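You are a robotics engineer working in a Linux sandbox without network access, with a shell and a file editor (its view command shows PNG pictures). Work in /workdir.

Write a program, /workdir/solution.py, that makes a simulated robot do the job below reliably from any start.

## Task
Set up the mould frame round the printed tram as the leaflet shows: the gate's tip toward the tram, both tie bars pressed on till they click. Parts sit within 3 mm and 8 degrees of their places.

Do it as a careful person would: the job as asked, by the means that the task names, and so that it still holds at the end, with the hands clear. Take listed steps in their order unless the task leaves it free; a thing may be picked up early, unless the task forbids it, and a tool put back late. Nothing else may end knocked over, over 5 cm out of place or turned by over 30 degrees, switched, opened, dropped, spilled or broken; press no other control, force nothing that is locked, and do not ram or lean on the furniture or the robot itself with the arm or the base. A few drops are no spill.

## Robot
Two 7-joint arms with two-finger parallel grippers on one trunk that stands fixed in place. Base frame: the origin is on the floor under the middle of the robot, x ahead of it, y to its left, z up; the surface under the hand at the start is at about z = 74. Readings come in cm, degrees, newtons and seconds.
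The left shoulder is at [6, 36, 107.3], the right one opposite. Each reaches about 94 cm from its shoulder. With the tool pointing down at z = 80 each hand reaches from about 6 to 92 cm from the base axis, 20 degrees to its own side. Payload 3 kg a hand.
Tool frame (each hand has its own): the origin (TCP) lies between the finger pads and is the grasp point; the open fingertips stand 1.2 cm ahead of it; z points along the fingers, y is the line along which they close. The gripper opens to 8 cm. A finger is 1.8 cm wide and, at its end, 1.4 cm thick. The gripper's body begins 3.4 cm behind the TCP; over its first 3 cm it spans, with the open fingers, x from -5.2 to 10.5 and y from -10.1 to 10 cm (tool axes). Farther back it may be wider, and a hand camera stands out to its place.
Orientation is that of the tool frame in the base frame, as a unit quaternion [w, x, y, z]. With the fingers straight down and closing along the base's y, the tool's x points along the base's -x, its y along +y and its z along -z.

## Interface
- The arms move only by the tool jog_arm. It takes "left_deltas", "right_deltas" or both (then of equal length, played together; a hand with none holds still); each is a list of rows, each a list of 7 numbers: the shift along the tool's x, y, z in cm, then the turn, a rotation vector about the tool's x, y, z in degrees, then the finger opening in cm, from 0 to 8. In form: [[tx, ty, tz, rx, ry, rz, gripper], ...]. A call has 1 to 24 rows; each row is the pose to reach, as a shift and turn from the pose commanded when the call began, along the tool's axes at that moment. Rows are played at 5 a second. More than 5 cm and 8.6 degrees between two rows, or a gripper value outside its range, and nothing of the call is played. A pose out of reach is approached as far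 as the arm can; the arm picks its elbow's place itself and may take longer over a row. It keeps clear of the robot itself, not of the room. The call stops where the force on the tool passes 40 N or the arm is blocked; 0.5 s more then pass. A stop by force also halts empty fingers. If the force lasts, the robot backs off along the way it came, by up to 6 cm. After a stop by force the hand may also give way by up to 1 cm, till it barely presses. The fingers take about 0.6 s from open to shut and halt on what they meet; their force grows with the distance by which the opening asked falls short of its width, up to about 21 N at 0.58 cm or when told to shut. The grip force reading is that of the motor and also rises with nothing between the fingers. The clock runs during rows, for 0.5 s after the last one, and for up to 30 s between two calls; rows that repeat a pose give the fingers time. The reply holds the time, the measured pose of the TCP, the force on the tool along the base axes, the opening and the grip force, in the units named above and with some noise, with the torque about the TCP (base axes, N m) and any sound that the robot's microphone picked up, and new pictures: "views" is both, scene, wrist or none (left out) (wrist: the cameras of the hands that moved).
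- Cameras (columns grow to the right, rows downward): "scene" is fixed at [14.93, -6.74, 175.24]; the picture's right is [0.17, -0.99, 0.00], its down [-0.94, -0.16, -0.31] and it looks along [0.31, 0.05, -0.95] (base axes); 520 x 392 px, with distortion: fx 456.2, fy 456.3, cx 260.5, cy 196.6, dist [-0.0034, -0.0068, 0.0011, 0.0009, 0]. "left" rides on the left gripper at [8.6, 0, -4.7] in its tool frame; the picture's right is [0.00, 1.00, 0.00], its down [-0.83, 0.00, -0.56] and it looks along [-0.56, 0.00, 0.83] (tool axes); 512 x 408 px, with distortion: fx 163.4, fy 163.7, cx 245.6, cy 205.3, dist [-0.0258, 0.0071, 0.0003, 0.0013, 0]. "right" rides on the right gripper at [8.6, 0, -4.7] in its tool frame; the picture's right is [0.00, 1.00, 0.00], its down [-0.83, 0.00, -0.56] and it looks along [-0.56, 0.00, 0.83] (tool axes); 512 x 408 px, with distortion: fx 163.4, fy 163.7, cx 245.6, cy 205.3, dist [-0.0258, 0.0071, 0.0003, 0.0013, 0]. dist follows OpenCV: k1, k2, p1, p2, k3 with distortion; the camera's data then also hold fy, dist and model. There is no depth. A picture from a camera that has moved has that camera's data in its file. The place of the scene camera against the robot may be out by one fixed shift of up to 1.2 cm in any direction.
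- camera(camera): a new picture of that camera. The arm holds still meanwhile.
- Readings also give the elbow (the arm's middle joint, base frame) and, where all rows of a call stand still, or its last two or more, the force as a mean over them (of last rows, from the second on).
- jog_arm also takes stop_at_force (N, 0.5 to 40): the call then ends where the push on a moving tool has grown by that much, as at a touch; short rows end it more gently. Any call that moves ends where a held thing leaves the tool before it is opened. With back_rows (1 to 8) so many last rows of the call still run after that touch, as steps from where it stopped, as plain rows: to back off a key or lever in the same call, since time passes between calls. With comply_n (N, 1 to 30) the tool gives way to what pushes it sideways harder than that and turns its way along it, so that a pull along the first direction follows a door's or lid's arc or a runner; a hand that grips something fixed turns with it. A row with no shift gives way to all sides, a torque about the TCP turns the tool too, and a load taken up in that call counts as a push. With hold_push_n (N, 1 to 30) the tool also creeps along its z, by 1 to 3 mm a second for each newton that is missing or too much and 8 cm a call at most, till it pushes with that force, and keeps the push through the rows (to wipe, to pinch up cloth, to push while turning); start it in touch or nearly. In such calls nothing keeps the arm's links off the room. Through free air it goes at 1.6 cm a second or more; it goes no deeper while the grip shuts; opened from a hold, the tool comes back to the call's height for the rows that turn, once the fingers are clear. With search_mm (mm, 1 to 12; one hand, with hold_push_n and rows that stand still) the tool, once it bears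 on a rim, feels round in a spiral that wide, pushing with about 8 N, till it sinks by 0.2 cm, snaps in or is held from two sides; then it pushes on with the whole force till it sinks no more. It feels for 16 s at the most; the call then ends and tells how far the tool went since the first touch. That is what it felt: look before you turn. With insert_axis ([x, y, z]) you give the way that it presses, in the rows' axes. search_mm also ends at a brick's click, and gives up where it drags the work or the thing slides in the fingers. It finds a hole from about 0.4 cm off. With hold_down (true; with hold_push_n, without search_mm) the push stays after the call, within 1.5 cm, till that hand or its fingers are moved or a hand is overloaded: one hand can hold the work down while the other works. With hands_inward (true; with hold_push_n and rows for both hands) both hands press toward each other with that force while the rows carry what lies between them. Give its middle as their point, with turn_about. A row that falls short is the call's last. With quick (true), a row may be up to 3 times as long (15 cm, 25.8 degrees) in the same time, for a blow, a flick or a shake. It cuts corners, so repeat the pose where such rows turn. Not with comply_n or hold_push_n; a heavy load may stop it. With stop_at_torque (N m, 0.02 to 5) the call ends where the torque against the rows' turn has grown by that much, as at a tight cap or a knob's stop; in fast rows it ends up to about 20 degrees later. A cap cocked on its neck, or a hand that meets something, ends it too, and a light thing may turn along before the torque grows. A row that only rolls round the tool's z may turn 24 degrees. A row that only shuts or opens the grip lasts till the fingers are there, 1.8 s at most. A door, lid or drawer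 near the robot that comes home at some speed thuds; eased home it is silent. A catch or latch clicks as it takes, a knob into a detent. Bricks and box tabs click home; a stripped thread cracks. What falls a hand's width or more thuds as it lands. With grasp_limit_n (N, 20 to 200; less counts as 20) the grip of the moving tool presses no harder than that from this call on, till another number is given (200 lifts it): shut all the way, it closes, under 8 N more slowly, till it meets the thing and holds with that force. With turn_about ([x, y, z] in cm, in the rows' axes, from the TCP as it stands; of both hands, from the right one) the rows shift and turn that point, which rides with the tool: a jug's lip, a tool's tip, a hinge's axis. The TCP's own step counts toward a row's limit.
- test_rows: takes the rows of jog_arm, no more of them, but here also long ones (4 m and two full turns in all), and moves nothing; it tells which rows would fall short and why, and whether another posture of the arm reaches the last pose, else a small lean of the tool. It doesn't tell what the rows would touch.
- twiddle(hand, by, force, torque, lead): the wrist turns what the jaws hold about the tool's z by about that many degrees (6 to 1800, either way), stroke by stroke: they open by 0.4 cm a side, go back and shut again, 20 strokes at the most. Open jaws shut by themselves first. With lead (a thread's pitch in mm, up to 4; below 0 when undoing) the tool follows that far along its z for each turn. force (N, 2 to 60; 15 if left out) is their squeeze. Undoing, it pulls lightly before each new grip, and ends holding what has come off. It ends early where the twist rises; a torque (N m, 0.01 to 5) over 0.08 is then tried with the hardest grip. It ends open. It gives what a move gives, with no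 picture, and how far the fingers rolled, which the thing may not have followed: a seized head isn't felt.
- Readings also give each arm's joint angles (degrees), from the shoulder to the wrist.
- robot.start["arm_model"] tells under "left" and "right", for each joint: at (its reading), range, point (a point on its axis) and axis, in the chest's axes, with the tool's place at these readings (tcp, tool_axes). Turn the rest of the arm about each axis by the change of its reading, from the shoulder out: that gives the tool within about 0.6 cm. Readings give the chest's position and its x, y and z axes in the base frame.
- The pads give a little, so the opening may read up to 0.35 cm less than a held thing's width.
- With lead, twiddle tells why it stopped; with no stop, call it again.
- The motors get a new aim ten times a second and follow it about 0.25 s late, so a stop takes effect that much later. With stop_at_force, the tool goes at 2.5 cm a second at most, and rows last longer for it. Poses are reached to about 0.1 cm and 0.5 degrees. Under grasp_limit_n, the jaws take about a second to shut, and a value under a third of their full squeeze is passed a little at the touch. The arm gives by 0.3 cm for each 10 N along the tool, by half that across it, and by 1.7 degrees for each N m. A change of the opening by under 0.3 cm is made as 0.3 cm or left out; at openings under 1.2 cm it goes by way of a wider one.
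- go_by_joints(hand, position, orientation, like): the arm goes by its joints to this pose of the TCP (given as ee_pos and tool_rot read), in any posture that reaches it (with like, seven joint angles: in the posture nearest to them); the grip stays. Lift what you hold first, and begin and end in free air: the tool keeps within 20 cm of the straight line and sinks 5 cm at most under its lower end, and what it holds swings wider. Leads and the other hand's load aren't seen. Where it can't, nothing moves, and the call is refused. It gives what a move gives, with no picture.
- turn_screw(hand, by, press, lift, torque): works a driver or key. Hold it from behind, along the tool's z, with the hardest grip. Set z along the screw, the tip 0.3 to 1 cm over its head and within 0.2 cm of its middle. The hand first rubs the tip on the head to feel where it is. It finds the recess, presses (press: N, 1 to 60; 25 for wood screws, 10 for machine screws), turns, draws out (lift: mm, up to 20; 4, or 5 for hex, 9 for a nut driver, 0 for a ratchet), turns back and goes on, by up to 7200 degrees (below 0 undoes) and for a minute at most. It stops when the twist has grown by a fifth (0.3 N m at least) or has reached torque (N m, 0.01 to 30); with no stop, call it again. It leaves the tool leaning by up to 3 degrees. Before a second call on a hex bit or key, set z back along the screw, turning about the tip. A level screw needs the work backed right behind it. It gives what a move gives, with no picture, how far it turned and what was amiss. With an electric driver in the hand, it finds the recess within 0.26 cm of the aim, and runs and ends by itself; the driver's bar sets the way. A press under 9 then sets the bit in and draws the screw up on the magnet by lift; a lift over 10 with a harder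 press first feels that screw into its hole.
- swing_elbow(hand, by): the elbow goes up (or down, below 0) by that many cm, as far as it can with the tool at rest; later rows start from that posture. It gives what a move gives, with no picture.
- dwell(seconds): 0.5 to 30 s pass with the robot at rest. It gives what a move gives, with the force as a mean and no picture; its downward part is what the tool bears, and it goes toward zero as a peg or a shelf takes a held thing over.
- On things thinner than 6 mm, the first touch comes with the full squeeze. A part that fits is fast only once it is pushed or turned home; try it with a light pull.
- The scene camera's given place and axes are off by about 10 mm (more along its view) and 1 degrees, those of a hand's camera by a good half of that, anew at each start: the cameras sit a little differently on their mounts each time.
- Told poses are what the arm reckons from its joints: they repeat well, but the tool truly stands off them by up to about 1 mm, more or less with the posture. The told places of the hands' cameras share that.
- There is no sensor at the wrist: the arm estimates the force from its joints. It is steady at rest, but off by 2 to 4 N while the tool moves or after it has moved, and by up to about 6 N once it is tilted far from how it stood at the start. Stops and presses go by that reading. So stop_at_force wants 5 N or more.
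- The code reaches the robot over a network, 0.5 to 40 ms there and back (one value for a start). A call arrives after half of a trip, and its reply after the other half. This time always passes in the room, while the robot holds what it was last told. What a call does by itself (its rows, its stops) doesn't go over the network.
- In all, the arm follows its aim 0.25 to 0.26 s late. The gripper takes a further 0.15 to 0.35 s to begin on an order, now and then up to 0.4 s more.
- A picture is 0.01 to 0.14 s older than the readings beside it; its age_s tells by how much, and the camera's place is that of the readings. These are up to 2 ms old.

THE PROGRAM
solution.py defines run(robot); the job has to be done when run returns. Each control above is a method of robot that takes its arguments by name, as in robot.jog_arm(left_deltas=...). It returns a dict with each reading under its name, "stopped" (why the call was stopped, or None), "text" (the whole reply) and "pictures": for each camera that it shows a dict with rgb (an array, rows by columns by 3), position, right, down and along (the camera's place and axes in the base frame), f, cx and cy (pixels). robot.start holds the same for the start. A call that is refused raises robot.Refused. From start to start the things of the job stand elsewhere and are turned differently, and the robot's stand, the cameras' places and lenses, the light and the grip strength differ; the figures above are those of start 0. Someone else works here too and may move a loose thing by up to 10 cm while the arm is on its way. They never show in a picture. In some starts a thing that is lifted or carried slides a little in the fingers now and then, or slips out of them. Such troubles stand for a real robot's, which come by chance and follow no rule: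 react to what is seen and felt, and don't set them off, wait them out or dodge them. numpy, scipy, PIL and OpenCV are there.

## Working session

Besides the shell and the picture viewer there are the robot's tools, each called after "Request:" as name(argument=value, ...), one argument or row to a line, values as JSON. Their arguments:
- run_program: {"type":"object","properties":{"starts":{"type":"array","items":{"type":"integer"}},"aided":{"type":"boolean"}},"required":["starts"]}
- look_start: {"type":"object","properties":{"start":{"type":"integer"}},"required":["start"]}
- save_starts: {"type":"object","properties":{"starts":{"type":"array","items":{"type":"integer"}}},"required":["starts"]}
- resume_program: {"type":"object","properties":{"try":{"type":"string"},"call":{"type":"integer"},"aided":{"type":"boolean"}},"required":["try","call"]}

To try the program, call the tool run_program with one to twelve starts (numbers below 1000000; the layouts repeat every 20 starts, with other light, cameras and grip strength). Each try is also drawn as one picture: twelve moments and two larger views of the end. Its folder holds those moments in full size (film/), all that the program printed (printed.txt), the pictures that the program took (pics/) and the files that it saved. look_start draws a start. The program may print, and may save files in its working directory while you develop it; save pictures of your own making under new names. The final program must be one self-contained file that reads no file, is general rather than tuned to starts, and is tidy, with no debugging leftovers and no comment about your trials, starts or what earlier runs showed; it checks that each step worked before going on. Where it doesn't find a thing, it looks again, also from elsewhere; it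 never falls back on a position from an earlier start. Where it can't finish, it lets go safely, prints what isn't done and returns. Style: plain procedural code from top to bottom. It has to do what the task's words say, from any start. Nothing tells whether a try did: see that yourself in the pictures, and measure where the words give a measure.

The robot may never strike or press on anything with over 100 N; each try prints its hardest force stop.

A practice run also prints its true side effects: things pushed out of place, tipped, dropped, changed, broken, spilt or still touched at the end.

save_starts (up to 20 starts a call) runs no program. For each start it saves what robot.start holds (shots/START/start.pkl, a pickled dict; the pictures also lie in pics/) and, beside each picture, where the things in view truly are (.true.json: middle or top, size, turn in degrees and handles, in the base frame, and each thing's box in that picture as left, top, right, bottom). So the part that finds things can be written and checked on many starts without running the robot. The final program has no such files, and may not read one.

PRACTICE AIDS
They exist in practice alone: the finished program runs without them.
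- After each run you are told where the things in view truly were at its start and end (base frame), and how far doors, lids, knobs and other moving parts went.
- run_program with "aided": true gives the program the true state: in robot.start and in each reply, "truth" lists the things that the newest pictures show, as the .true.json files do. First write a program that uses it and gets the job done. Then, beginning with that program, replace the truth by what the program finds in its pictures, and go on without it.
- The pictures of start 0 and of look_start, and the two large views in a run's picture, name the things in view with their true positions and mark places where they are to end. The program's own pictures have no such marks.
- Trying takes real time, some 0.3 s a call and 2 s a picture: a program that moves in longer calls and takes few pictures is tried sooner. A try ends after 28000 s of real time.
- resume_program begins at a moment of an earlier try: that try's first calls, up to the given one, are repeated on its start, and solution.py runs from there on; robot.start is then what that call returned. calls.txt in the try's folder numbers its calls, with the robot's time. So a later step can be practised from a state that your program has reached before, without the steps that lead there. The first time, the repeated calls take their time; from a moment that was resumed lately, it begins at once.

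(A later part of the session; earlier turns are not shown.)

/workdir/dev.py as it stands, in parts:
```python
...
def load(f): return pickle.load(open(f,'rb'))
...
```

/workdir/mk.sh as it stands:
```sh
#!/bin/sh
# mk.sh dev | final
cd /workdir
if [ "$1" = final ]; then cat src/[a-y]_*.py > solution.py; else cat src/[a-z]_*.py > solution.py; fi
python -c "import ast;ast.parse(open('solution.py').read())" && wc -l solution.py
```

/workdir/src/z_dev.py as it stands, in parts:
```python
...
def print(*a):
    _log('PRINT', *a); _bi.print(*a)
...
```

```bash
cd /workdir; cat > third.py <<'E'
import sys,glob,cv2,numpy as np,json
# crop round the near cone's place in the latest hand-camera picture that sees it over the walls
jobs=[a.split(':') for a in sys.argv[1:]]
tiles=[]
for run,x,y in jobs:
    d='runs/'+run; B=np.array([float(x),float(y),74.]); P=B+[-1.8,4.7,3.7]
    for f in sorted(glob.glob(d+'/pics/*.png'),key=lambda f:-int(f.split('/')[-1].split('_')[0])):
        j=json.load(open(f[:-3]+'json')); e=np.array(j['position']); A=np.array([j['right'],j['down'],j['along']])
        def px(p):
            l=A@(p-e); u=l[:2]/l[2]; r=u@u
            return np.array([j['cx'],j['cy']])+j['f']*u*(1+j['dist'][0]*r+j['dist'][1]*r*r)-.5,l[2]
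        c,z=px(P); top=P+(e-P)*(80.4-P[2])/(e[2]-P[2])-B
        if z<4 or z>25 or not(30<c[0]<480 and 30<c[1]<300) or abs(top[0])>2.7 or abs(top[1])>6.2: continue
        im=cv2.imread(f); hsv=cv2.cvtColor(cv2.getRectSubPix(im,(5,5),tuple(map(float,c))),cv2.COLOR_BGR2HSV)
        if np.median(hsv[...,1])<90: continue   # a finger or a tie bar is in front
        n=int(np.clip(1000/z,50,140)); t=cv2.resize(cv2.getRectSubPix(im,(n,n),tuple(map(float,c))),(300,300),interpolation=cv2.INTER_CUBIC)
        for h in (2.84,4.485):
            q=(px(B+[-1.8,4.7,h])[0]-c)*300/n+150; cv2.drawMarker(t,tuple(map(int,q)),(255,0,255),cv2.MARKER_CROSS,8,1)
        cv2.putText(t,run.split('start')[1]+' '+f.split('/')[-1][:5]+'/'+sorted(glob.glob(d+'/pics/*.png'))[-1].split('/')[-1][:3],(4,16),0,.55,(255,255,255),2); tiles.append(t); break
    else: print('none',run)
while len(tiles)%3: tiles.append(np.zeros_like(tiles[0]))
cv2.imwrite('third.png',np.vstack([np.hstack(tiles[i:i+3]) for i in range(0,len(tiles),3)]))
E
python third.py 042_start411:57.8:0 042_start418:57.8:0 043_start422:62.8:-5 043_start424:47.8:5 043_start427:47.8:-5 043_start428:47.8:0; ./mk.sh dev
```

```text
2064 solution.py
```

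View /workdir/third.png

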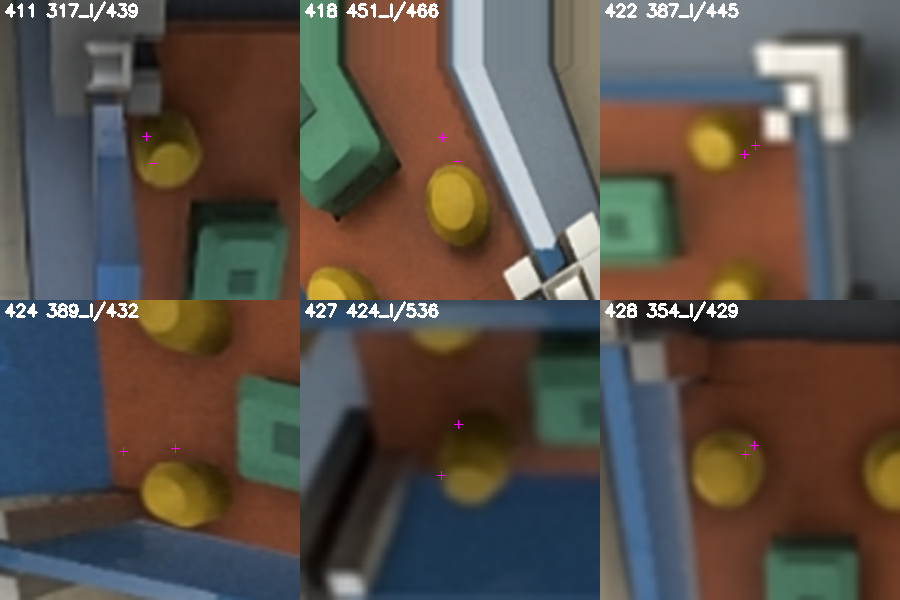

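Request:
run_program(
  starts=[426,414],
  aided=true,
)

```text
start 426: the program ran to its end; ended at 840 s after 523 calls; force stops 0; side effects: none; picture: runs/044_start426/film.png
truly, at the start (base frame, cm): parting bed middle [58.2, -23.6, 75.1], turned 175.0 degrees; printed tram middle [39.5, -12.7, 75.1], turned -22.0 degrees; pouring gate middle [39.0, 6.2, 74.9], turned 101.0 degrees; locating cone middle [45.4, -18.3, 74.8], turned 117.0 degrees; locating cone middle [33.2, -3.6, 74.8], turned -6.0 degrees; locating cone middle [55.7, 8.2, 74.8], turned 122.0 degrees; long mould wall middle [55.6, 18.0, 77.3], turned -121.0 degrees; long mould wall middle [51.6, 20.3, 77.3], turned -121.0 degrees; short mould wall middle [47.7, 22.7, 77.3], turned -121.0 degrees; short mould wall middle [43.7, 25.0, 77.3], turned -121.0 degrees; tie bar middle [59.5, -4.2, 74.6], turned -2.0 degrees; tie bar middle [63.9, 10.1, 74.6], turned -171.0 degrees; filter housing middle [56.8, -41.5, 76.0], turned -95.0 degrees; dust filter middle [46.8, -35.5, 75.0], turned 90.0 degrees; slotted block middle [49.6, 21.5, 74.9], turned -121.0 degrees; green plug middle [50.2, 40.7, 74.7], turned -90.0 degrees
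truly, at the end (base frame, cm): parting bed middle [47.8, 0.0, 76.3], turned -90.0 degrees; printed tram middle [47.8, 0.6, 77.4], turned -90.0 degrees; pouring gate middle [47.8, -4.0, 77.2], turned -91.0 degrees; locating cone middle [46.0, 4.7, 77.6], turned 132.0 degrees; locating cone middle [49.6, 4.7, 77.6], turned -8.0 degrees; locating cone middle [49.7, -2.7, 77.6], turned -160.0 degrees; long mould wall middle [50.9, 0.0, 77.7], turned -90.0 degrees; long mould wall middle [44.6, 0.0, 77.7], turned -90.0 degrees; short mould wall middle [47.8, 7.2, 77.7], turned 0.0 degrees; short mould wall middle [47.8, -7.2, 77.7], turned 0.0 degrees; tie bar middle [47.8, -7.2, 81.1], turned -90.0 degrees; tie bar middle [47.8, 7.2, 81.1], turned -90.0 degrees; yellow lead middle [38.6, 59.0, 74.3]; filter chassis middle [46.8, -57.0, 75.0], turned -90.0 degrees; green lead middle [38.6, 44.0, 74.3]; yellow plug middle [50.2, 55.7, 74.7], turned -90.0 degrees
cone: it is not between the fingers
The mould frame is set up.

start 414: the program ran to its end; ended at 637 s after 425 calls; force stops 0; side effects: none; picture: runs/044_start414/film.png
truly, at the start (base frame, cm): parting bed middle [56.0, -11.2, 75.1], turned 90.0 degrees; printed tram middle [34.4, 8.9, 75.1], turned -24.0 degrees; pouring gate middle [45.9, 3.7, 74.9], turned -119.0 degrees; locating cone middle [43.3, -4.3, 74.8], turned 162.0 degrees; locating cone middle [66.0, 0.4, 74.8], turned 131.0 degrees; locating cone middle [37.1, -2.6, 74.8], turned -55.0 degrees; long mould wall middle [54.1, 34.7, 77.3], turned -61.0 degrees; long mould wall middle [50.1, 32.5, 77.3], turned -61.0 degrees; short mould wall middle [46.0, 30.3, 77.3], turned -61.0 degrees; short mould wall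 middle [42.0, 28.1, 77.3], turned -61.0 degrees; tie bar middle [41.2, 15.1, 74.6], turned 18.0 degrees; tie bar middle [61.6, 29.4, 74.6], turned -18.0 degrees; slotted block middle [48.1, 31.4, 74.9], turned -61.0 degrees; green lead middle [43.6, 54.0, 74.3]; green plug middle [55.2, 50.7, 74.7], turned -90.0 degrees; green plug middle [55.2, 57.3, 74.7], turned -90.0 degrees
truly, at the end (base frame, cm): parting bed middle [52.8, 10.0, 76.3], turned -90.0 degrees; printed tram middle [52.8, 10.6, 77.4], turned -90.0 degrees; pouring gate middle [52.8, 6.0, 77.2], turned -90.0 degrees; locating cone middle [51.0, 14.7, 77.6], turned 162.0 degrees; locating cone middle [54.7, 7.2, 77.6], turned 111.0 degrees; locating cone middle [54.6, 14.7, 77.6], turned 89.0 degrees; long mould wall middle [49.7, 10.0, 77.7], turned -90.0 degrees; long mould wall middle [56.0, 10.0, 77.7], turned -90.0 degrees; short mould wall middle [52.8, 17.2, 77.7], turned 0.0 degrees; short mould wall middle [52.8, 2.7, 77.7], turned 0.0 degrees; tie bar middle [52.8, 17.2, 81.1], turned 90.0 degrees; tie bar middle [52.8, 2.8, 81.1], turned 90.0 degrees; green lead middle [43.6, 54.0, 74.3]; yellow lead middle [43.6, 69.0, 74.3]; green plug middle [55.2, 57.3, 74.7], turned -90.0 degrees; filter chassis middle [51.8, -47.0, 75.0], turned -90.0 degrees
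gate: it does not slide
The mould frame is set up.
```

```bash
cd /workdir; grep -B16 -A22 "PRINT gate" runs/044_start414/log.txt | grep -v "refit<\|right_way" | cut -c1-250; echo; grep -h "PUSH" runs/03[4-7]*/log.txt runs/04*/log.txt | cut -c1-170; grep -h "creep<push" runs/03[4-7]*/log.txt runs/04*/log.txt | grep "stop_a=12" | cut -c1-170
```

```text
#176 creep<seat jog l stop_a=8 (52.79 10.59 78.16|90.0 t0.2) miss [ 0.02 -0.03  0.17] F [ 1.5  1.1 -0.3] w1.92 TOUCH 
#177 set_opening<release jog l  (52.79 10.59 78.16|90.0 t0.3) miss [0. 0. 0.] F [ 1.2  1.  -0.2] w2.72  
#179 seen_place<in_place fit99 base v48 (52.74 9.99 74.01|-90.1 t0.1) d [-0.02  0.03  0.01  0.03  0.08 -0.05] s0.74
#179 seen_place<in_place fit100 bed v48 (52.73 9.95 75.20|-90.1 t0.1) d [-0.02 -0.03  0.01 -0.01 -0.    0.02] s0.87
#179 in_place<put_in fit101 tram v48 (52.73 10.59 76.38|90.1 t0.8) d [ 0.    0.03  0.03  0.73 -0.38  0.15] s0.89
#179 put_in<fill IN_PLACE tram True 
#179 fill<run CHOOSE gate (45.46 2.81 74.01|-117.9 t0.1) left cost 6.4 PUSH (46.57 5.43 77.05|137.1 t15.0) to [-1.93 -3.33  0.  ] 5s
#179 fill<run UNTANGLE l [ 28.  18.   0. 131.   0.  30. -62.] 
#179 fill<run UNTANGLE r [-13. -41. -26. 148. -18.  70. -27.] 
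#183 come_down<push REFIT gate 0.79 
#183 come_down<push FIND gate (45.45 2.83 74.00|-118.7 t0.2)0.77 
#185 creep<lower jog l stop_a=8 (46.56 5.43 77.08|136.4 t14.9) miss [-0.02 -0.01  0.03] F [ 1.2  0.2 -0.4] w0.00  
#186 creep<push jog l stop_a=12 (45.34 3.30 77.17|136.4 t14.9) miss [0.69 1.2  0.12] F [-0.5 -0.3  2.1] w0.00 TOUCH 
#187 creep<push jog l stop_a=8 (45.62 3.71 77.51|136.4 t14.9) miss [ 0.03 -0.02 -0.16] F [ 1.1 -0.3  0. ] w0.00  
#187 fill<run PRINT gate: it does not slide
#187 look_again<fill UNTANGLE l [ 39.  28.   3. 141.  15.  -4. -18.] 
#194 look_again<fill REFIT tie bar 0.89 
#194 locate<look_again FIND gate (45.18 1.78 74.02|-116.4 t0.1)0.85 
#203 locate<look_again FIND_LYING L0 v53+4 gate (45.61 2.66 75.00) rest0 tilt 0 s0.77 TRUE [45.6, 2.7, 74.9] tilt 0 4s
#203 fill<run CHOOSE gate (45.18 1.78 74.05|-116.1 t0.0) left cost 5.5 grip (0.00 0.00 2.55|165.0 t10.0) open 3.8 RELAY 
#206 fill<run UNTANGLE l [ 12. -26.  -0. 141.   0.  65.  11.] 
#206 fill<run UNTANGLE r [-13. -41. -26. 148. -18.  70. -27.] 
#209 come_down<grip REFIT gate 0.83 
#209 come_down<grip FIND gate (45.14 1.72 73.97|-115.1 t0.1)0.82 
#211 creep<lower jog l stop_a=8 (45.16 1.80 76.52|50.0 t10.0) miss [-0.    0.05 -0.05] F [ 1.  -0.4 -0.9] w3.76  
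#212 grip<pick REFIT gate 0.76 
#213 set_opening<grip jog l  (45.17 1.79 76.56|50.0 t10.0) miss [ 0.01  0.04 -0.01] F [ 1.6 -0.4  0.5] w1.68  
#214 creep<pick jog l stop_a=18 (45.18 1.79 79.50|50.0 t10.0) miss [ 0.02  0.04 -0.07] F [ 0.3 -0.5  0.6] w1.68  
#214 set_down<fill OPEN_SPOT (45.00 -9.00 74.00|-90.0 t0.0) 
#218 creep<set_down jog l stop_a=6 (45.06 -8.90 76.56|90.2 t9.7) miss [0.06 0.06 0.33] F [-0.3  0.4 -0.2] w1.68 TOUCH 
#219 set_opening<release jog l  (45.06 -8.90 76.56|90.2 t9.7) miss [0. 0. 0.] F [-0.2  0.5 -0.6] w3.80  

#506 fill<run CHOOSE tie bar (73.84 11.66 73.86|84.2 t0.7) left cost 9.2 PUSH (74.27 17.49 75.78|174.2 t15.0) to [-1.9 -7.1  0. ] 33s
#360 fill<run CHOOSE tie bar (38.38 0.01 73.97|103.2 t0.5) left cost 4.2 PUSH (40.60 1.52 76.22|178.2 t0.0) to [-5.35  0.    0.  ] 33s
#434 fill<run CHOOSE tie bar (64.00 10.21 74.01|99.3 t0.9) left cost 5.8 PUSH (66.00 11.35 75.61|-170.7 t0.0) to [-5.17  1.38  0.  ] 34s
#371 fill<run CHOOSE tie bar (66.86 -4.50 73.97|87.0 t0.7) right cost 8.6 PUSH (67.91 1.36 75.78|162.0 t15.0) to [-1.9 -7.1  0. ] 47s
#375 fill<run CHOOSE tie bar (65.34 8.42 74.03|117.3 t0.3) left cost 4.5 PUSH (68.88 3.68 75.80|27.3 t15.0) to [-4.92  8.53  0.  ] 19s
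#263 fill<fill CHOOSE cone (49.14 -10.60 75.78|-47.5 t26.6) right cost 5.6 PUSH (47.14 -9.21 76.80|-132.3 t15.0) to [ 2.72 -2.72  0.  ] 3s
#377 fill<run CHOOSE tie bar (73.91 11.61 73.86|84.1 t1.0) left cost 10.2 PUSH (75.98 11.50 75.71|174.1 t8.0) to [-5.35  0.    0.  ] 7s
#385 fill<run CHOOSE tie bar (45.62 2.91 73.91|91.7 t0.7) right cost 3.3 PUSH (45.70 -2.93 75.70|-178.3 t8.0) to [0.   2.35 0.  ] 4s
#207 fill<run CHOOSE gate (45.38 2.86 73.96|-118.1 t0.1) left cost 5.6 PUSH (46.21 5.73 76.92|136.9 t8.0) to [-1.93 -3.33  0.  ] 4s
#404 fill<run CHOOSE tie bar (66.94 -4.43 73.91|86.6 t0.6) right cost 8.8 PUSH (68.00 1.43 75.78|161.6 t15.0) to [-1.9 -7.1  0. ] 10s
#112 fill<run CHOOSE bed (67.70 -15.93 74.00|95.7 t0.0) right cost 6.9 PUSH (69.08 -24.82 75.72|-159.3 t8.0) to [-2.55  9.51  0.  ] 5s
#464 fill<run CHOOSE tie bar (81.52 21.03 75.31|175.1 t0.0) left cost 9.3 PUSH (83.33 23.04 75.60|-94.9 t0.0) to [-3.68 -6.37  0.  ] 9s
#434 fill<run CHOOSE tie bar (63.81 10.15 74.12|99.5 t0.6) left cost 6.0 PUSH (66.10 11.57 76.37|174.5 t0.0) to [-3.85  0.    0.  ] 10s
#380 fill<run CHOOSE tie bar (65.48 8.50 74.01|117.4 t0.5) left cost 4.4 PUSH (67.42 2.92 75.78|27.4 t15.0) to [-1.9  7.1  0. ] 6s
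#382 fill<run CHOOSE tie bar (38.52 -0.02 73.93|103.3 t0.4) right cost 4.1 PUSH (40.60 0.26 75.70|-166.7 t8.0) to [-5.35  0.    0.  ] 8s
#365 fill<run CHOOSE tie bar (62.46 33.78 74.08|162.4 t0.7) left cost 5.7 PUSH (68.10 31.50 75.75|-92.6 t8.0) to [-5.17  1.38  0.  ] 7s
#179 fill<run CHOOSE gate (45.46 2.81 74.01|-117.9 t0.1) left cost 6.4 PUSH (46.57 5.43 77.05|137.1 t15.0) to [-1.93 -3.33  0.  ] 5s
#435 fill<run CHOOSE tie bar (64.00 10.23 73.99|99.2 t0.6) left cost 5.4 PUSH (66.00 11.37 75.59|-170.8 t0.0) to [-5.17  1.38  0.  ] 8s
#514 creep<push jog l stop_a=12 (72.47 10.29 75.73|174.1 t15.0) miss [0.02 0.03 0.  ] F [ 1.2  0.4 -1.2] w0.00  
#366 creep<push jog l stop_a=12 (35.37 1.55 76.23|178.2 t0.1) miss [-0.02  0.02  0.06] F [ 1.9 -1.7  1.1] w0.00  
#442 creep<push jog l stop_a=12 (60.88 12.73 75.59|-170.4 t0.3) miss [ 0.09  0.02 -0.01] F [ 2.6 -1.   0.2] w0.00  
#380 creep<push jog r stop_a=12 (66.10 -5.75 75.79|161.6 t14.9) miss [ 0.01 -0.02  0.02] F [ 0.6 -0.3 -0.9] w0.00  
#383 creep<push jog l stop_a=12 (63.82 12.16 75.76|27.2 t14.9) miss [-0.03 -0.01  0.  ] F [ 0.2 -2.7 -1.3] w0.00  
#270 creep<push jog r stop_a=12 (50.08 -11.85 76.98|-135.7 t15.3) miss [ 0.14 -0.    0.17] F [ 0.5 -0.9  3.8] w0.00  
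#385 creep<push jog l stop_a=12 (70.62 11.63 75.67|174.7 t8.2) miss [ 0.03  0.07 -0.05] F [-1.2 -0.7 -1.4] w0.00  
#394 creep<push jog r stop_a=12 (45.82 -0.57 75.73|-178.4 t8.0) miss [0.07 0.08 0.03] F [-0.6 -0.8 -0.1] w0.00  
#214 creep<push jog l stop_a=12 (44.34 2.40 76.92|137.0 t8.1) miss [ 0.02 -0.   -0.02] F [ 1.6 -0.7 -1.3] w0.00  
#414 creep<push jog r stop_a=12 (66.08 -5.74 75.80|161.5 t14.8) miss [ 0.01  0.03 -0.02] F [ 0.3 -1.1  1.4] w0.00  
#121 creep<push jog r stop_a=12 (66.58 -15.34 75.69|-159.3 t7.9) miss [ 0.01 -0.07 -0.01] F [0.5 0.1 1.1] w0.00  
#470 creep<push jog l stop_a=12 (79.70 16.67 75.53|-94.9 t0.0) miss [ 0.05 -0.   -0.05] F [ 0.8 -1.3 -1.1] w0.00  
#443 creep<push jog l stop_a=12 (62.25 11.46 76.31|174.4 t0.0) miss [ 0.   -0.04  0.01] F [3.9 0.1 2.3] w0.00  
#387 creep<push jog l stop_a=12 (65.48 10.04 75.69|26.9 t15.0) miss [0.03 0.02 0.  ] F [0.5 0.5 0.2] w0.00  
#391 creep<push jog r stop_a=12 (35.19 0.31 75.68|-166.4 t7.8) miss [0.02 0.07 0.03] F [ 1.  -0.3  0.3] w0.00  
#371 creep<push jog l stop_a=12 (62.83 32.82 75.61|-94.4 t8.0) miss [ 0.08 -0.06  0.03] F [ 2.5 -0.4 -0.7] w0.00  
#186 creep<push jog l stop_a=12 (45.34 3.30 77.17|136.4 t14.9) miss [0.69 1.2  0.12] F [-0.5 -0.3  2.1] w0.00 TOUCH 
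#444 creep<push jog l stop_a=12 (60.82 12.71 75.63|-170.5 t0.2) miss [0.03 0.04 0.08] F [ 0.9 -1.5  0.4] w0.00  
```

```bash
cd /workdir; ./mk.sh final; md5sum solution.py final_042.py; grep -c "development\|_log\|pickle" solution.py
```

```text
1957 solution.py
2b3183f90868548e5ea8d6dad670846b  solution.py
2b3183f90868548e5ea8d6dad670846b  final_042.py
0
```

Request:
run_program(
  starts=[5031,5052,5073,5094,5115,5126,5147,5163,5198,5209],
)

```text
start 5031: the program ran to its end; ended at 677 s after 448 calls; force stops 0; side effects: none; picture: runs/045_start5031/film.png
truly, at the start (base frame, cm): parting bed middle [71.9, -3.6, 75.1], turned -78.0 degrees; printed tram middle [49.4, -0.1, 75.1], turned 144.0 degrees; pouring gate middle [47.5, -15.2, 74.9], turned 48.0 degrees; locating cone middle [55.5, -16.1, 74.8], turned -81.0 degrees; locating cone middle [60.9, -23.9, 74.8], turned 52.0 degrees; locating cone middle [45.2, -9.6, 74.8], turned 91.0 degrees; long mould wall middle [71.8, 18.7, 77.3], turned -90.0 degrees; long mould wall middle [67.2, 18.7, 77.3], turned -90.0 degrees; short mould wall middle [62.6, 18.7, 77.3], turned -90.0 degrees; short mould wall middle [58.0, 18.6, 77.3], turned -90.0 degrees; tie bar middle [65.3, 32.1, 74.6], turned 79.0 degrees; tie bar middle [47.2, 12.2, 74.6], turned 0.0 degrees; slotted block middle [64.9, 18.7, 74.9], turned -90.0 degrees; filter housing middle [66.8, -41.5, 76.0], turned -95.0 degrees; dust filter middle [56.8, -35.5, 75.0], turned 90.0 degrees; green plug middle [60.2, 40.7, 74.7], turned -90.0 degrees
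truly, at the end (base frame, cm): parting bed middle [57.8, 0.0, 76.3], turned -90.0 degrees; printed tram middle [57.8, 0.6, 77.4], turned 90.0 degrees; pouring gate middle [57.8, -4.0, 77.2], turned -89.0 degrees; locating cone middle [59.7, -2.8, 77.6], turned -78.0 degrees; locating cone middle [56.0, 4.7, 77.6], turned 84.0 degrees; locating cone middle [59.6, 4.7, 77.6], turned 74.0 degrees; long mould wall middle [54.7, 0.0, 77.7], turned -90.0 degrees; long mould wall middle [60.9, 0.0, 77.7], turned -90.0 degrees; short mould wall middle [57.8, 7.2, 77.7], turned 0.0 degrees; short mould wall middle [57.8, -7.2, 77.7], turned 180.0 degrees; tie bar middle [57.8, 7.2, 81.1], turned 90.0 degrees; tie bar middle [57.8, -7.2, 81.1], turned 90.0 degrees; yellow lead middle [48.6, 59.0, 74.3]; red lead middle [48.5, 74.0, 74.3]; green lead middle [48.6, 44.0, 74.3]; filter fan middle [49.8, -42.0, 75.0], turned -78.0 degrees
The mould frame is set up.

start 5052: the program ran to its end; ended at 757 s after 486 calls; force stops 0; side effects: none; picture: runs/045_start5052/film.png
truly, at the start (base frame, cm): parting bed middle [59.8, -2.5, 75.1], turned -66.0 degrees; printed tram middle [36.4, 0.8, 75.1], turned 167.0 degrees; pouring gate middle [37.6, -19.4, 74.9], turned 22.0 degrees; locating cone middle [38.4, 11.3, 74.8], turned 81.0 degrees; locating cone middle [60.8, -20.3, 74.8], turned 159.0 degrees; locating cone middle [47.9, -23.2, 74.8], turned -125.0 degrees; long mould wall middle [47.3, 26.0, 77.3], turned -78.0 degrees; long mould wall middle [42.8, 25.0, 77.3], turned -78.0 degrees; short mould wall middle [38.3, 24.0, 77.3], turned -78.0 degrees; short mould wall middle [33.8, 23.0, 77.3], turned -78.0 degrees; tie bar middle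 [63.1, 30.8, 74.6], turned 94.0 degrees; tie bar middle [39.1, -8.2, 74.6], turned 106.0 degrees; green lead middle [38.6, 49.0, 74.3]; green plug middle [50.2, 45.7, 74.7], turned -90.0 degrees; slotted block middle [40.5, 24.5, 74.9], turned -78.0 degrees; green plug middle [50.2, 52.3, 74.7], turned -90.0 degrees
truly, at the end (base frame, cm): parting bed middle [47.8, 5.0, 76.3], turned -90.0 degrees; printed tram middle [47.8, 5.5, 77.4], turned 90.0 degrees; pouring gate middle [47.9, 0.9, 77.2], turned -90.0 degrees; locating cone middle [49.7, 2.2, 77.6], turned -56.0 degrees; locating cone middle [46.1, 9.7, 77.6], turned -172.0 degrees; locating cone middle [49.6, 9.7, 77.6], turned -102.0 degrees; long mould wall middle [44.7, 5.0, 77.7], turned -90.0 degrees; long mould wall middle [50.9, 5.0, 77.7], turned -90.0 degrees; short mould wall middle [47.8, -2.2, 77.7], turned 0.0 degrees; short mould wall middle [47.8, 12.2, 77.7], turned 0.0 degrees; tie bar middle [47.8, 12.2, 81.1], turned 90.0 degrees; tie bar middle [47.8, -2.2, 81.1], turned 90.0 degrees; filter chassis middle [46.8, -52.0, 75.0], turned -90.0 degrees; filter fan middle [39.8, -37.0, 75.0], turned -78.0 degrees
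gate: the fingers did not shut on it
gate: it slipped out of the fingers
The mould frame is set up.

start 5073: the program ran to its end; ended at 603 s after 409 calls; force stops 0; side effects: none; picture: runs/045_start5073/film.png
truly, at the start (base frame, cm): parting bed middle [63.4, -26.3, 75.1], turned 24.0 degrees; printed tram middle [48.6, 0.2, 75.1], turned -170.0 degrees; pouring gate middle [40.1, -13.5, 74.9], turned 104.0 degrees; locating cone middle [66.1, -17.3, 74.8], turned -110.0 degrees; locating cone middle [48.7, -12.1, 74.8], turned -28.0 degrees; locating cone middle [54.1, -13.0, 74.8], turned 125.0 degrees; long mould wall middle [61.5, 25.7, 77.3], turned -82.0 degrees; long mould wall middle [56.9, 25.1, 77.3], turned -82.0 degrees; short mould wall middle [52.4, 24.4, 77.3], turned -82.0 degrees; short mould wall middle [47.8, 23.7, 77.3], turned -82.0 degrees; tie bar middle [68.2, 10.1, 74.6], turned -143.0 degrees; tie bar middle [39.2, 28.0, 74.6], turned -129.0 degrees; slotted block middle [54.7, 24.7, 74.9], turned -82.0 degrees; green plug middle [60.2, 40.7, 74.7], turned -90.0 degrees; dust filter middle [56.8, -35.5, 75.0], turned 90.0 degrees; green plug middle [60.2, 47.3, 74.7], turned -90.0 degrees
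truly, at the end (base frame, cm): parting bed middle [57.8, 0.0, 76.3], turned -90.0 degrees; printed tram middle [57.8, 0.6, 77.4], turned -90.0 degrees; locating cone middle [59.6, 4.7, 77.6], turned -125.0 degrees; locating cone middle [56.0, 4.7, 77.6], turned -14.0 degrees; locating cone middle [59.7, -2.8, 77.6], turned 160.0 degrees; long mould wall middle [54.7, 0.0, 77.7], turned -90.0 degrees; long mould wall middle [61.0, 0.0, 77.7], turned -90.0 degrees; short mould wall middle [57.8, 7.2, 77.7], turned 0.0 degrees; short mould wall middle [57.8, -7.2, 77.7], turned 0.0 degrees; tie bar middle [57.8, 7.2, 81.1], turned 90.0 degrees; tie bar middle [57.8, -7.2, 81.1], turned -90.0 degrees; yellow lead middle [48.6, 59.0, 74.3]; red lead middle [48.5, 74.0, 74.3]; green lead middle [48.6, 44.0, 74.3]; filter fan middle [49.8, -42.0, 75.0], turned -78.0 degrees; filter chassis middle [56.8, -57.0, 75.0], turned -90.0 degrees
cone: it lies otherwise than it seemed to
The mould frame is set up.

start 5094: the program ran to its end; ended at 708 s after 454 calls; force stops 0; side effects: none; picture: runs/045_start5094/film.png
truly, at the start (base frame, cm): parting bed middle [56.0, -11.2, 75.1], turned 90.0 degrees; printed tram middle [34.4, 8.9, 75.1], turned -24.0 degrees; pouring gate middle [45.9, 3.7, 74.9], turned -119.0 degrees; locating cone middle [43.3, -4.3, 74.8], turned 162.0 degrees; locating cone middle [66.0, 0.4, 74.8], turned 131.0 degrees; locating cone middle [37.1, -2.6, 74.8], turned -55.0 degrees; long mould wall middle [54.1, 34.7, 77.3], turned -61.0 degrees; long mould wall middle [50.1, 32.5, 77.3], turned -61.0 degrees; short mould wall middle [46.0, 30.3, 77.3], turned -61.0 degrees; short mould wall middle [42.0,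 28.1, 77.3], turned -61.0 degrees; tie bar middle [41.2, 15.1, 74.6], turned 18.0 degrees; tie bar middle [61.6, 29.4, 74.6], turned -18.0 degrees; slotted block middle [48.1, 31.4, 74.9], turned -61.0 degrees; dust filter middle [51.8, -25.5, 75.0], turned 90.0 degrees; green plug middle [55.2, 50.7, 74.7], turned -90.0 degrees; green lead middle [43.6, 54.0, 74.3]
truly, at the end (base frame, cm): parting bed middle [52.8, 10.0, 76.3], turned -90.0 degrees; printed tram middle [52.7, 10.6, 77.4], turned -90.0 degrees; pouring gate middle [52.7, 5.9, 77.2], turned -90.0 degrees; locating cone middle [51.0, 14.7, 77.6], turned 163.0 degrees; locating cone middle [54.7, 7.2, 77.6], turned 108.0 degrees; locating cone middle [54.6, 14.6, 77.6], turned 83.0 degrees; long mould wall middle [49.7, 10.0, 77.7], turned -90.0 degrees; long mould wall middle [56.0, 10.0, 77.7], turned -90.0 degrees; short mould wall middle [52.8, 17.2, 77.7], turned 0.0 degrees; short mould wall middle [52.8, 2.7, 77.7], turned 0.0 degrees; tie bar middle [52.8, 17.2, 81.1], turned 90.0 degrees; tie bar middle [52.8, 2.8, 81.1], turned 90.0 degrees; green lead middle [43.6, 54.0, 74.3]; yellow lead middle [43.6, 69.0, 74.3]; green plug middle [55.2, 57.3, 74.7], turned -90.0 degrees; filter chassis middle [51.8, -47.0, 75.0], turned -90.0 degrees
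gate: the fingers did not shut on it
The mould frame is set up.

start 5115: the program ran to its end; ended at 673 s after 433 calls; force stops 0; side effects: none; picture: runs/045_start5115/film.png
truly, at the start (base frame, cm): parting bed middle [52.4, -24.8, 75.1], turned 94.0 degrees; printed tram middle [48.6, 1.8, 75.1], turned -133.0 degrees; pouring gate middle [47.3, -4.5, 74.9], turned -26.0 degrees; locating cone middle [59.6, 15.8, 74.8], turned 22.0 degrees; locating cone middle [51.8, -9.3, 74.8], turned 158.0 degrees; locating cone middle [41.9, -19.5, 74.8], turned 87.0 degrees; long mould wall middle [66.0, 25.2, 77.3], turned -89.0 degrees; long mould wall middle [61.4, 25.2, 77.3], turned -89.0 degrees; short mould wall middle [56.8, 25.1, 77.3], turned -89.0 degrees; short mould wall middle [52.2, 25.0, 77.3], turned -89.0 degrees; tie bar middle [66.9, -4.4, 74.6], turned -3.0 degrees; tie bar middle [47.6, 15.2, 74.6], turned 8.0 degrees; dust filter middle [56.8, -35.5, 75.0], turned 90.0 degrees; filter housing middle [66.8, -41.5, 76.0], turned -95.0 degrees; slotted block middle [59.1, 25.1, 74.9], turned -89.0 degrees; mould leaflet middle [87.0, -1.8, 87.3], turned -106.0 degrees
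truly, at the end (base frame, cm): parting bed middle [57.8, 0.1, 76.3], turned -90.0 degrees; printed tram middle [57.7, 0.6, 77.4], turned -90.0 degrees; pouring gate middle [57.7, -4.0, 77.2], turned -90.0 degrees; locating cone middle [59.6, 4.7, 77.6], turned 39.0 degrees; locating cone middle [59.7, -2.7, 77.6], turned 103.0 degrees; long mould wall middle [54.7, 0.1, 77.7], turned 90.0 degrees; long mould wall middle [60.9, 0.0, 77.7], turned -90.0 degrees; short mould wall middle [57.8, 7.2, 77.7], turned 0.0 degrees; short mould wall middle [57.8, -7.2, 77.7], turned 0.0 degrees; tie bar middle [57.8, 7.3, 81.1], turned -90.0 degrees; tie bar middle [57.8, -7.2, 81.1], turned 90.0 degrees; yellow lead middle [48.6, 59.0, 74.3]; red lead middle [48.5, 74.0, 74.3]; green lead middle [48.6, 44.0, 74.3]; filter fan middle [49.8, -42.0, 75.0], turned -78.0 degrees; filter chassis middle [56.8, -57.0, 75.0], turned -90.0 degrees
The mould frame is set up.

start 5126: the program ran to its end; ended at 787 s after 501 calls; force stops 0; side effects: none; picture: runs/045_start5126/film.png
truly, at the start (base frame, cm): parting bed middle [58.2, -23.6, 75.1], turned 175.0 degrees; printed tram middle [39.5, -12.7, 75.1], turned -22.0 degrees; pouring gate middle [39.0, 6.2, 74.9], turned 101.0 degrees; locating cone middle [45.4, -18.3, 74.8], turned 117.0 degrees; locating cone middle [33.2, -3.6, 74.8], turned -6.0 degrees; locating cone middle [55.7, 8.2, 74.8], turned 122.0 degrees; long mould wall middle [55.6, 18.0, 77.3], turned -121.0 degrees; long mould wall middle [51.6, 20.3, 77.3], turned -121.0 degrees; short mould wall middle [47.7, 22.7, 77.3], turned -121.0 degrees; short mould wall middle [43.7, 25.0, 77.3], turned -121.0 degrees; tie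 bar middle [59.5, -4.2, 74.6], turned -2.0 degrees; tie bar middle [63.9, 10.1, 74.6], turned -171.0 degrees; slotted block middle [49.6, 21.5, 74.9], turned -121.0 degrees; dust filter middle [46.8, -35.5, 75.0], turned 90.0 degrees; filter housing middle [56.8, -41.5, 76.0], turned -95.0 degrees; mould leaflet middle [79.0, 3.6, 87.3], turned -88.0 degrees
truly, at the end (base frame, cm): parting bed middle [47.8, 0.0, 76.3], turned -90.0 degrees; printed tram middle [47.9, 0.6, 77.4], turned -90.0 degrees; locating cone middle [49.6, 4.7, 77.6], turned -54.0 degrees; long mould wall middle [50.9, 0.0, 77.7], turned -90.0 degrees; long mould wall middle [44.7, 0.0, 77.7], turned -90.0 degrees; short mould wall middle [47.8, 7.3, 77.7], turned 0.0 degrees; short mould wall middle [47.8, -7.2, 77.7], turned 0.0 degrees; tie bar middle [47.8, -7.2, 81.1], turned -90.0 degrees; tie bar middle [47.8, 7.2, 81.1], turned -90.0 degrees; yellow lead middle [38.6, 59.0, 74.3]; filter chassis middle [46.8, -57.0, 75.0], turned -90.0 degrees; red lead middle [38.5, 74.0, 74.3]; green lead middle [38.6, 44.0, 74.3]; yellow plug middle [50.1, 62.3, 74.7], turned -90.0 degrees; yellow plug middle [50.2, 55.7, 74.7], turned -90.0 degrees; filter fan middle [39.8, -42.0, 75.0], turned -78.0 degrees
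The mould frame is set up.

start 5147: the program ran to its end; ended at 723 s after 471 calls; force stops 0; side effects: none; picture: runs/045_start5147/film.png
truly, at the start (base frame, cm): parting bed middle [60.2, -18.4, 75.1], turned 55.0 degrees; printed tram middle [39.9, -11.7, 75.1], turned 98.0 degrees; pouring gate middle [34.6, -36.0, 74.9], turned -53.0 degrees; locating cone middle [39.5, 9.3, 74.8], turned 107.0 degrees; locating cone middle [35.8, -0.3, 74.8], turned 83.0 degrees; locating cone middle [47.5, -24.8, 74.8], turned 146.0 degrees; long mould wall middle [58.1, 22.6, 77.3], turned -69.0 degrees; long mould wall middle [53.8, 20.9, 77.3], turned -69.0 degrees; short mould wall middle [49.5, 19.2, 77.3], turned -69.0 degrees; short mould wall middle [45.2, 17.6, 77.3], turned -69.0 degrees; tie bar middle [58.6, 3.8, 74.6], turned 172.0 degrees; tie bar middle [29.6, 8.3, 74.6], turned -167.0 degrees; slotted block middle [51.7, 20.1, 74.9], turned -69.0 degrees; green plug middle [50.2, 35.7, 74.7], turned -90.0 degrees; mould leaflet middle [79.9, -8.2, 87.3], turned -96.0 degrees; dust filter middle [46.8, -40.5, 75.0], turned 90.0 degrees
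truly, at the end (base frame, cm): parting bed middle [47.8, -5.0, 76.3], turned -90.0 degrees; printed tram middle [47.8, -4.4, 77.4], turned -90.0 degrees; pouring gate middle [47.7, -9.0, 77.2], turned -89.0 degrees; locating cone middle [49.6, -0.3, 77.6], turned 60.0 degrees; locating cone middle [49.7, -7.8, 77.6], turned 144.0 degrees; long mould wall middle [44.7, -5.0, 77.7], turned -90.0 degrees; long mould wall middle [50.9, -5.0, 77.7], turned -90.0 degrees; short mould wall middle [47.8, 2.2, 77.7], turned 0.0 degrees; short mould wall middle [47.8, -12.2, 77.7], turned 180.0 degrees; tie bar middle [47.8, 2.2, 81.1], turned -90.0 degrees; tie bar middle [47.8, -12.2, 81.1], turned 90.0 degrees; filter fan middle [39.8, -47.0, 75.0], turned -78.0 degrees; filter chassis middle [46.8, -62.0, 75.0], turned -90.0 degrees; dust filter middle [46.8, -40.5, 75.0], turned 90.0 degrees; filter housing middle [56.8, -46.5, 76.0], turned -95.0 degrees
cone: it is not between the fingers
The mould frame is set up.

start 5163: the program ran to its end; ended at 677 s after 448 calls; force stops 1, the hardest at 40 N; side effects: none; picture: runs/045_start5163/film.png
truly, at the start (base frame, cm): parting bed middle [66.5, -17.7, 75.1], turned 33.0 degrees; printed tram middle [53.0, -16.1, 75.1], turned -103.0 degrees; pouring gate middle [64.2, -1.6, 75.2], turned -34.0 degrees; locating cone middle [48.5, -3.6, 74.8], turned 154.0 degrees; locating cone middle [70.0, 1.8, 74.8], turned 106.0 degrees; locating cone middle [47.0, -0.1, 74.8], turned 128.0 degrees; long mould wall middle [55.2, 23.1, 77.3], turned -67.0 degrees; long mould wall middle [51.0, 21.3, 77.3], turned -67.0 degrees; short mould wall middle [46.7, 19.5, 77.3], turned -67.0 degrees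; short mould wall middle [42.5, 17.6, 77.3], turned -67.0 degrees; tie bar middle [73.7, 11.6, 74.6], turned 175.0 degrees; tie bar middle [43.9, 6.9, 74.6], turned -65.0 degrees; dust filter middle [56.8, -35.5, 75.0], turned 90.0 degrees; slotted block middle [48.9, 20.4, 74.9], turned -67.0 degrees; filter fan middle [49.8, -42.0, 75.0], turned -78.0 degrees; filter housing middle [66.8, -41.5, 76.0], turned -95.0 degrees
truly, at the end (base frame, cm): parting bed middle [57.8, 0.0, 76.3], turned -90.0 degrees; printed tram middle [57.8, 0.6, 77.4], turned -90.0 degrees; pouring gate middle [57.8, -4.0, 77.2], turned -90.0 degrees; locating cone middle [59.6, 4.7, 77.6], turned 108.0 degrees; locating cone middle [59.7, -2.8, 77.6], turned 162.0 degrees; long mould wall middle [54.7, 0.0, 77.7], turned -90.0 degrees; long mould wall middle [60.9, 0.0, 77.7], turned -90.0 degrees; short mould wall middle [57.8, 7.2, 77.7], turned 0.0 degrees; short mould wall middle [57.8, -7.2, 77.7], turned 180.0 degrees; tie bar middle [57.8, 7.3, 81.1], turned -90.0 degrees; tie bar middle [57.8, -7.2, 81.1], turned 90.0 degrees; filter fan middle [49.8, -42.0, 75.0], turned -78.0 degrees; filter chassis middle [56.8, -57.0, 75.0], turned -90.0 degrees
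tie bar: the fingers did not shut on it
The mould frame is set up.

start 5198: the program ran to its end; ended at 647 s after 424 calls; force stops 0; side effects: none; picture: runs/045_start5198/film.png
truly, at the start (base frame, cm): parting bed middle [66.5, -14.8, 75.1], turned -93.0 degrees; printed tram middle [49.4, -21.6, 75.1], turned -141.0 degrees; pouring gate middle [58.9, -27.6, 74.9], turned 52.0 degrees; locating cone middle [43.7, 0.3, 74.8], turned 91.0 degrees; locating cone middle [51.8, 12.4, 74.8], turned 64.0 degrees; locating cone middle [49.6, 1.3, 74.8], turned -176.0 degrees; long mould wall middle [69.4, 20.9, 77.3], turned -125.0 degrees; long mould wall middle [65.6, 23.6, 77.3], turned -125.0 degrees; short mould wall middle [61.8, 26.2, 77.3], turned -125.0 degrees; short mould wall middle [58.1, 28.8, 77.3], turned -125.0 degrees; tie bar middle [43.1, 10.7, 74.6], turned -37.0 degrees; tie bar middle [65.4, 8.5, 74.6], turned -153.0 degrees; slotted block middle [63.7, 24.9, 74.9], turned -125.0 degrees; green plug middle [60.2, 40.7, 74.7], turned -90.0 degrees; green plug middle [60.2, 47.3, 74.7], turned -90.0 degrees; dust filter middle [56.8, -35.5, 75.0], turned 90.0 degrees
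truly, at the end (base frame, cm): parting bed middle [57.8, 0.0, 76.3], turned -90.0 degrees; printed tram middle [57.8, 0.7, 77.4], turned -90.0 degrees; pouring gate middle [57.8, -4.0, 77.2], turned -90.0 degrees; locating cone middle [59.6, 4.7, 77.6], turned 65.0 degrees; locating cone middle [59.7, -2.8, 77.6], turned 86.0 degrees; long mould wall middle [60.9, 0.0, 77.7], turned -90.0 degrees; long mould wall middle [54.7, 0.0, 77.7], turned -90.0 degrees; short mould wall middle [57.8, 7.2, 77.7], turned 0.0 degrees; short mould wall middle [57.8, -7.2, 77.7], turned -180.0 degrees; tie bar middle [57.8, -7.2, 81.1], turned 90.0 degrees; tie bar middle [57.8, 7.2, 81.1], turned -90.0 degrees; filter fan middle [49.8, -42.0, 75.0], turned -78.0 degrees; filter chassis middle [56.8, -57.0, 75.0], turned -90.0 degrees
The mould frame is set up.

start 5209: the program ran to its end; ended at 667 s after 437 calls; force stops 0; side effects: none; picture: runs/045_start5209/film.png
truly, at the start (base frame, cm): parting bed middle [61.8, -7.7, 75.1], turned 81.0 degrees; printed tram middle [51.5, -22.3, 75.1], turned 9.0 degrees; pouring gate middle [66.6, 13.9, 74.9], turned 173.0 degrees; locating cone middle [35.1, 0.5, 74.8], turned 86.0 degrees; locating cone middle [45.6, -1.9, 74.8], turned 104.0 degrees; locating cone middle [38.6, -12.2, 74.8], turned -52.0 degrees; long mould wall middle [55.9, 25.5, 77.3], turned -91.0 degrees; long mould wall middle [51.3, 25.6, 77.3], turned -91.0 degrees; short mould wall middle [46.7, 25.7, 77.3], turned -91.0 degrees; short mould wall middle [42.2, 25.9, 77.3], turned -91.0 degrees; tie bar middle [45.2, 13.1, 74.6], turned 171.0 degrees; tie bar middle [44.8, 35.5, 74.6], turned -170.0 degrees; green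 plug middle [55.2, 45.7, 74.7], turned -90.0 degrees; green plug middle [55.2, 52.3, 74.7], turned -90.0 degrees; slotted block middle [49.1, 25.7, 74.9], turned -91.0 degrees; green lead middle [43.6, 49.0, 74.3]
truly, at the end (base frame, cm): parting bed middle [52.8, 5.0, 76.3], turned -90.0 degrees; printed tram middle [52.8, 5.6, 77.4], turned 90.0 degrees; pouring gate middle [52.8, 1.0, 77.2], turned -90.0 degrees; locating cone middle [54.6, 9.7, 77.6], turned 86.0 degrees; locating cone middle [54.7, 2.2, 77.6], turned 57.0 degrees; long mould wall middle [49.7, 5.0, 77.7], turned -90.0 degrees; long mould wall middle [55.9, 5.0, 77.7], turned -90.0 degrees; short mould wall middle [52.8, 12.2, 77.7], turned 0.0 degrees; short mould wall middle [52.8, -2.3, 77.7], turned 0.0 degrees; tie bar middle [52.8, 12.2, 81.1], turned -90.0 degrees; tie bar middle [52.8, -2.2, 81.1], turned -90.0 degrees; yellow lead middle [43.6, 64.0, 74.3]; green lead middle [43.6, 49.0, 74.3]; filter chassis middle [51.8, -52.0, 75.0], turned -90.0 degrees; yellow plug middle [55.2, 60.7, 74.7], turned -90.0 degrees; filter fan middle [44.8, -37.0, 75.0], turned -78.0 degrees
The mould frame is set up.
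```

```bash
cd /workdir && md5sum solution.py final_042.py && python endpics.py 045; python third.py 045_start5115:57.8:0 045_start5126:47.8:0 045_start5147:47.8:-5 045_start5163:57.8:0 045_start5198:57.8:0 045_start5209:52.8:5; ls -la ends_045.png third.png
```

```text
2b3183f90868548e5ea8d6dad670846b  solution.py
2b3183f90868548e5ea8d6dad670846b  final_042.py
-rw-r--r-- 1 agent agent 1243282 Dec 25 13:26 ends_045.png
-rw-r--r-- 1 agent agent  498320 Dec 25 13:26 third.png
```

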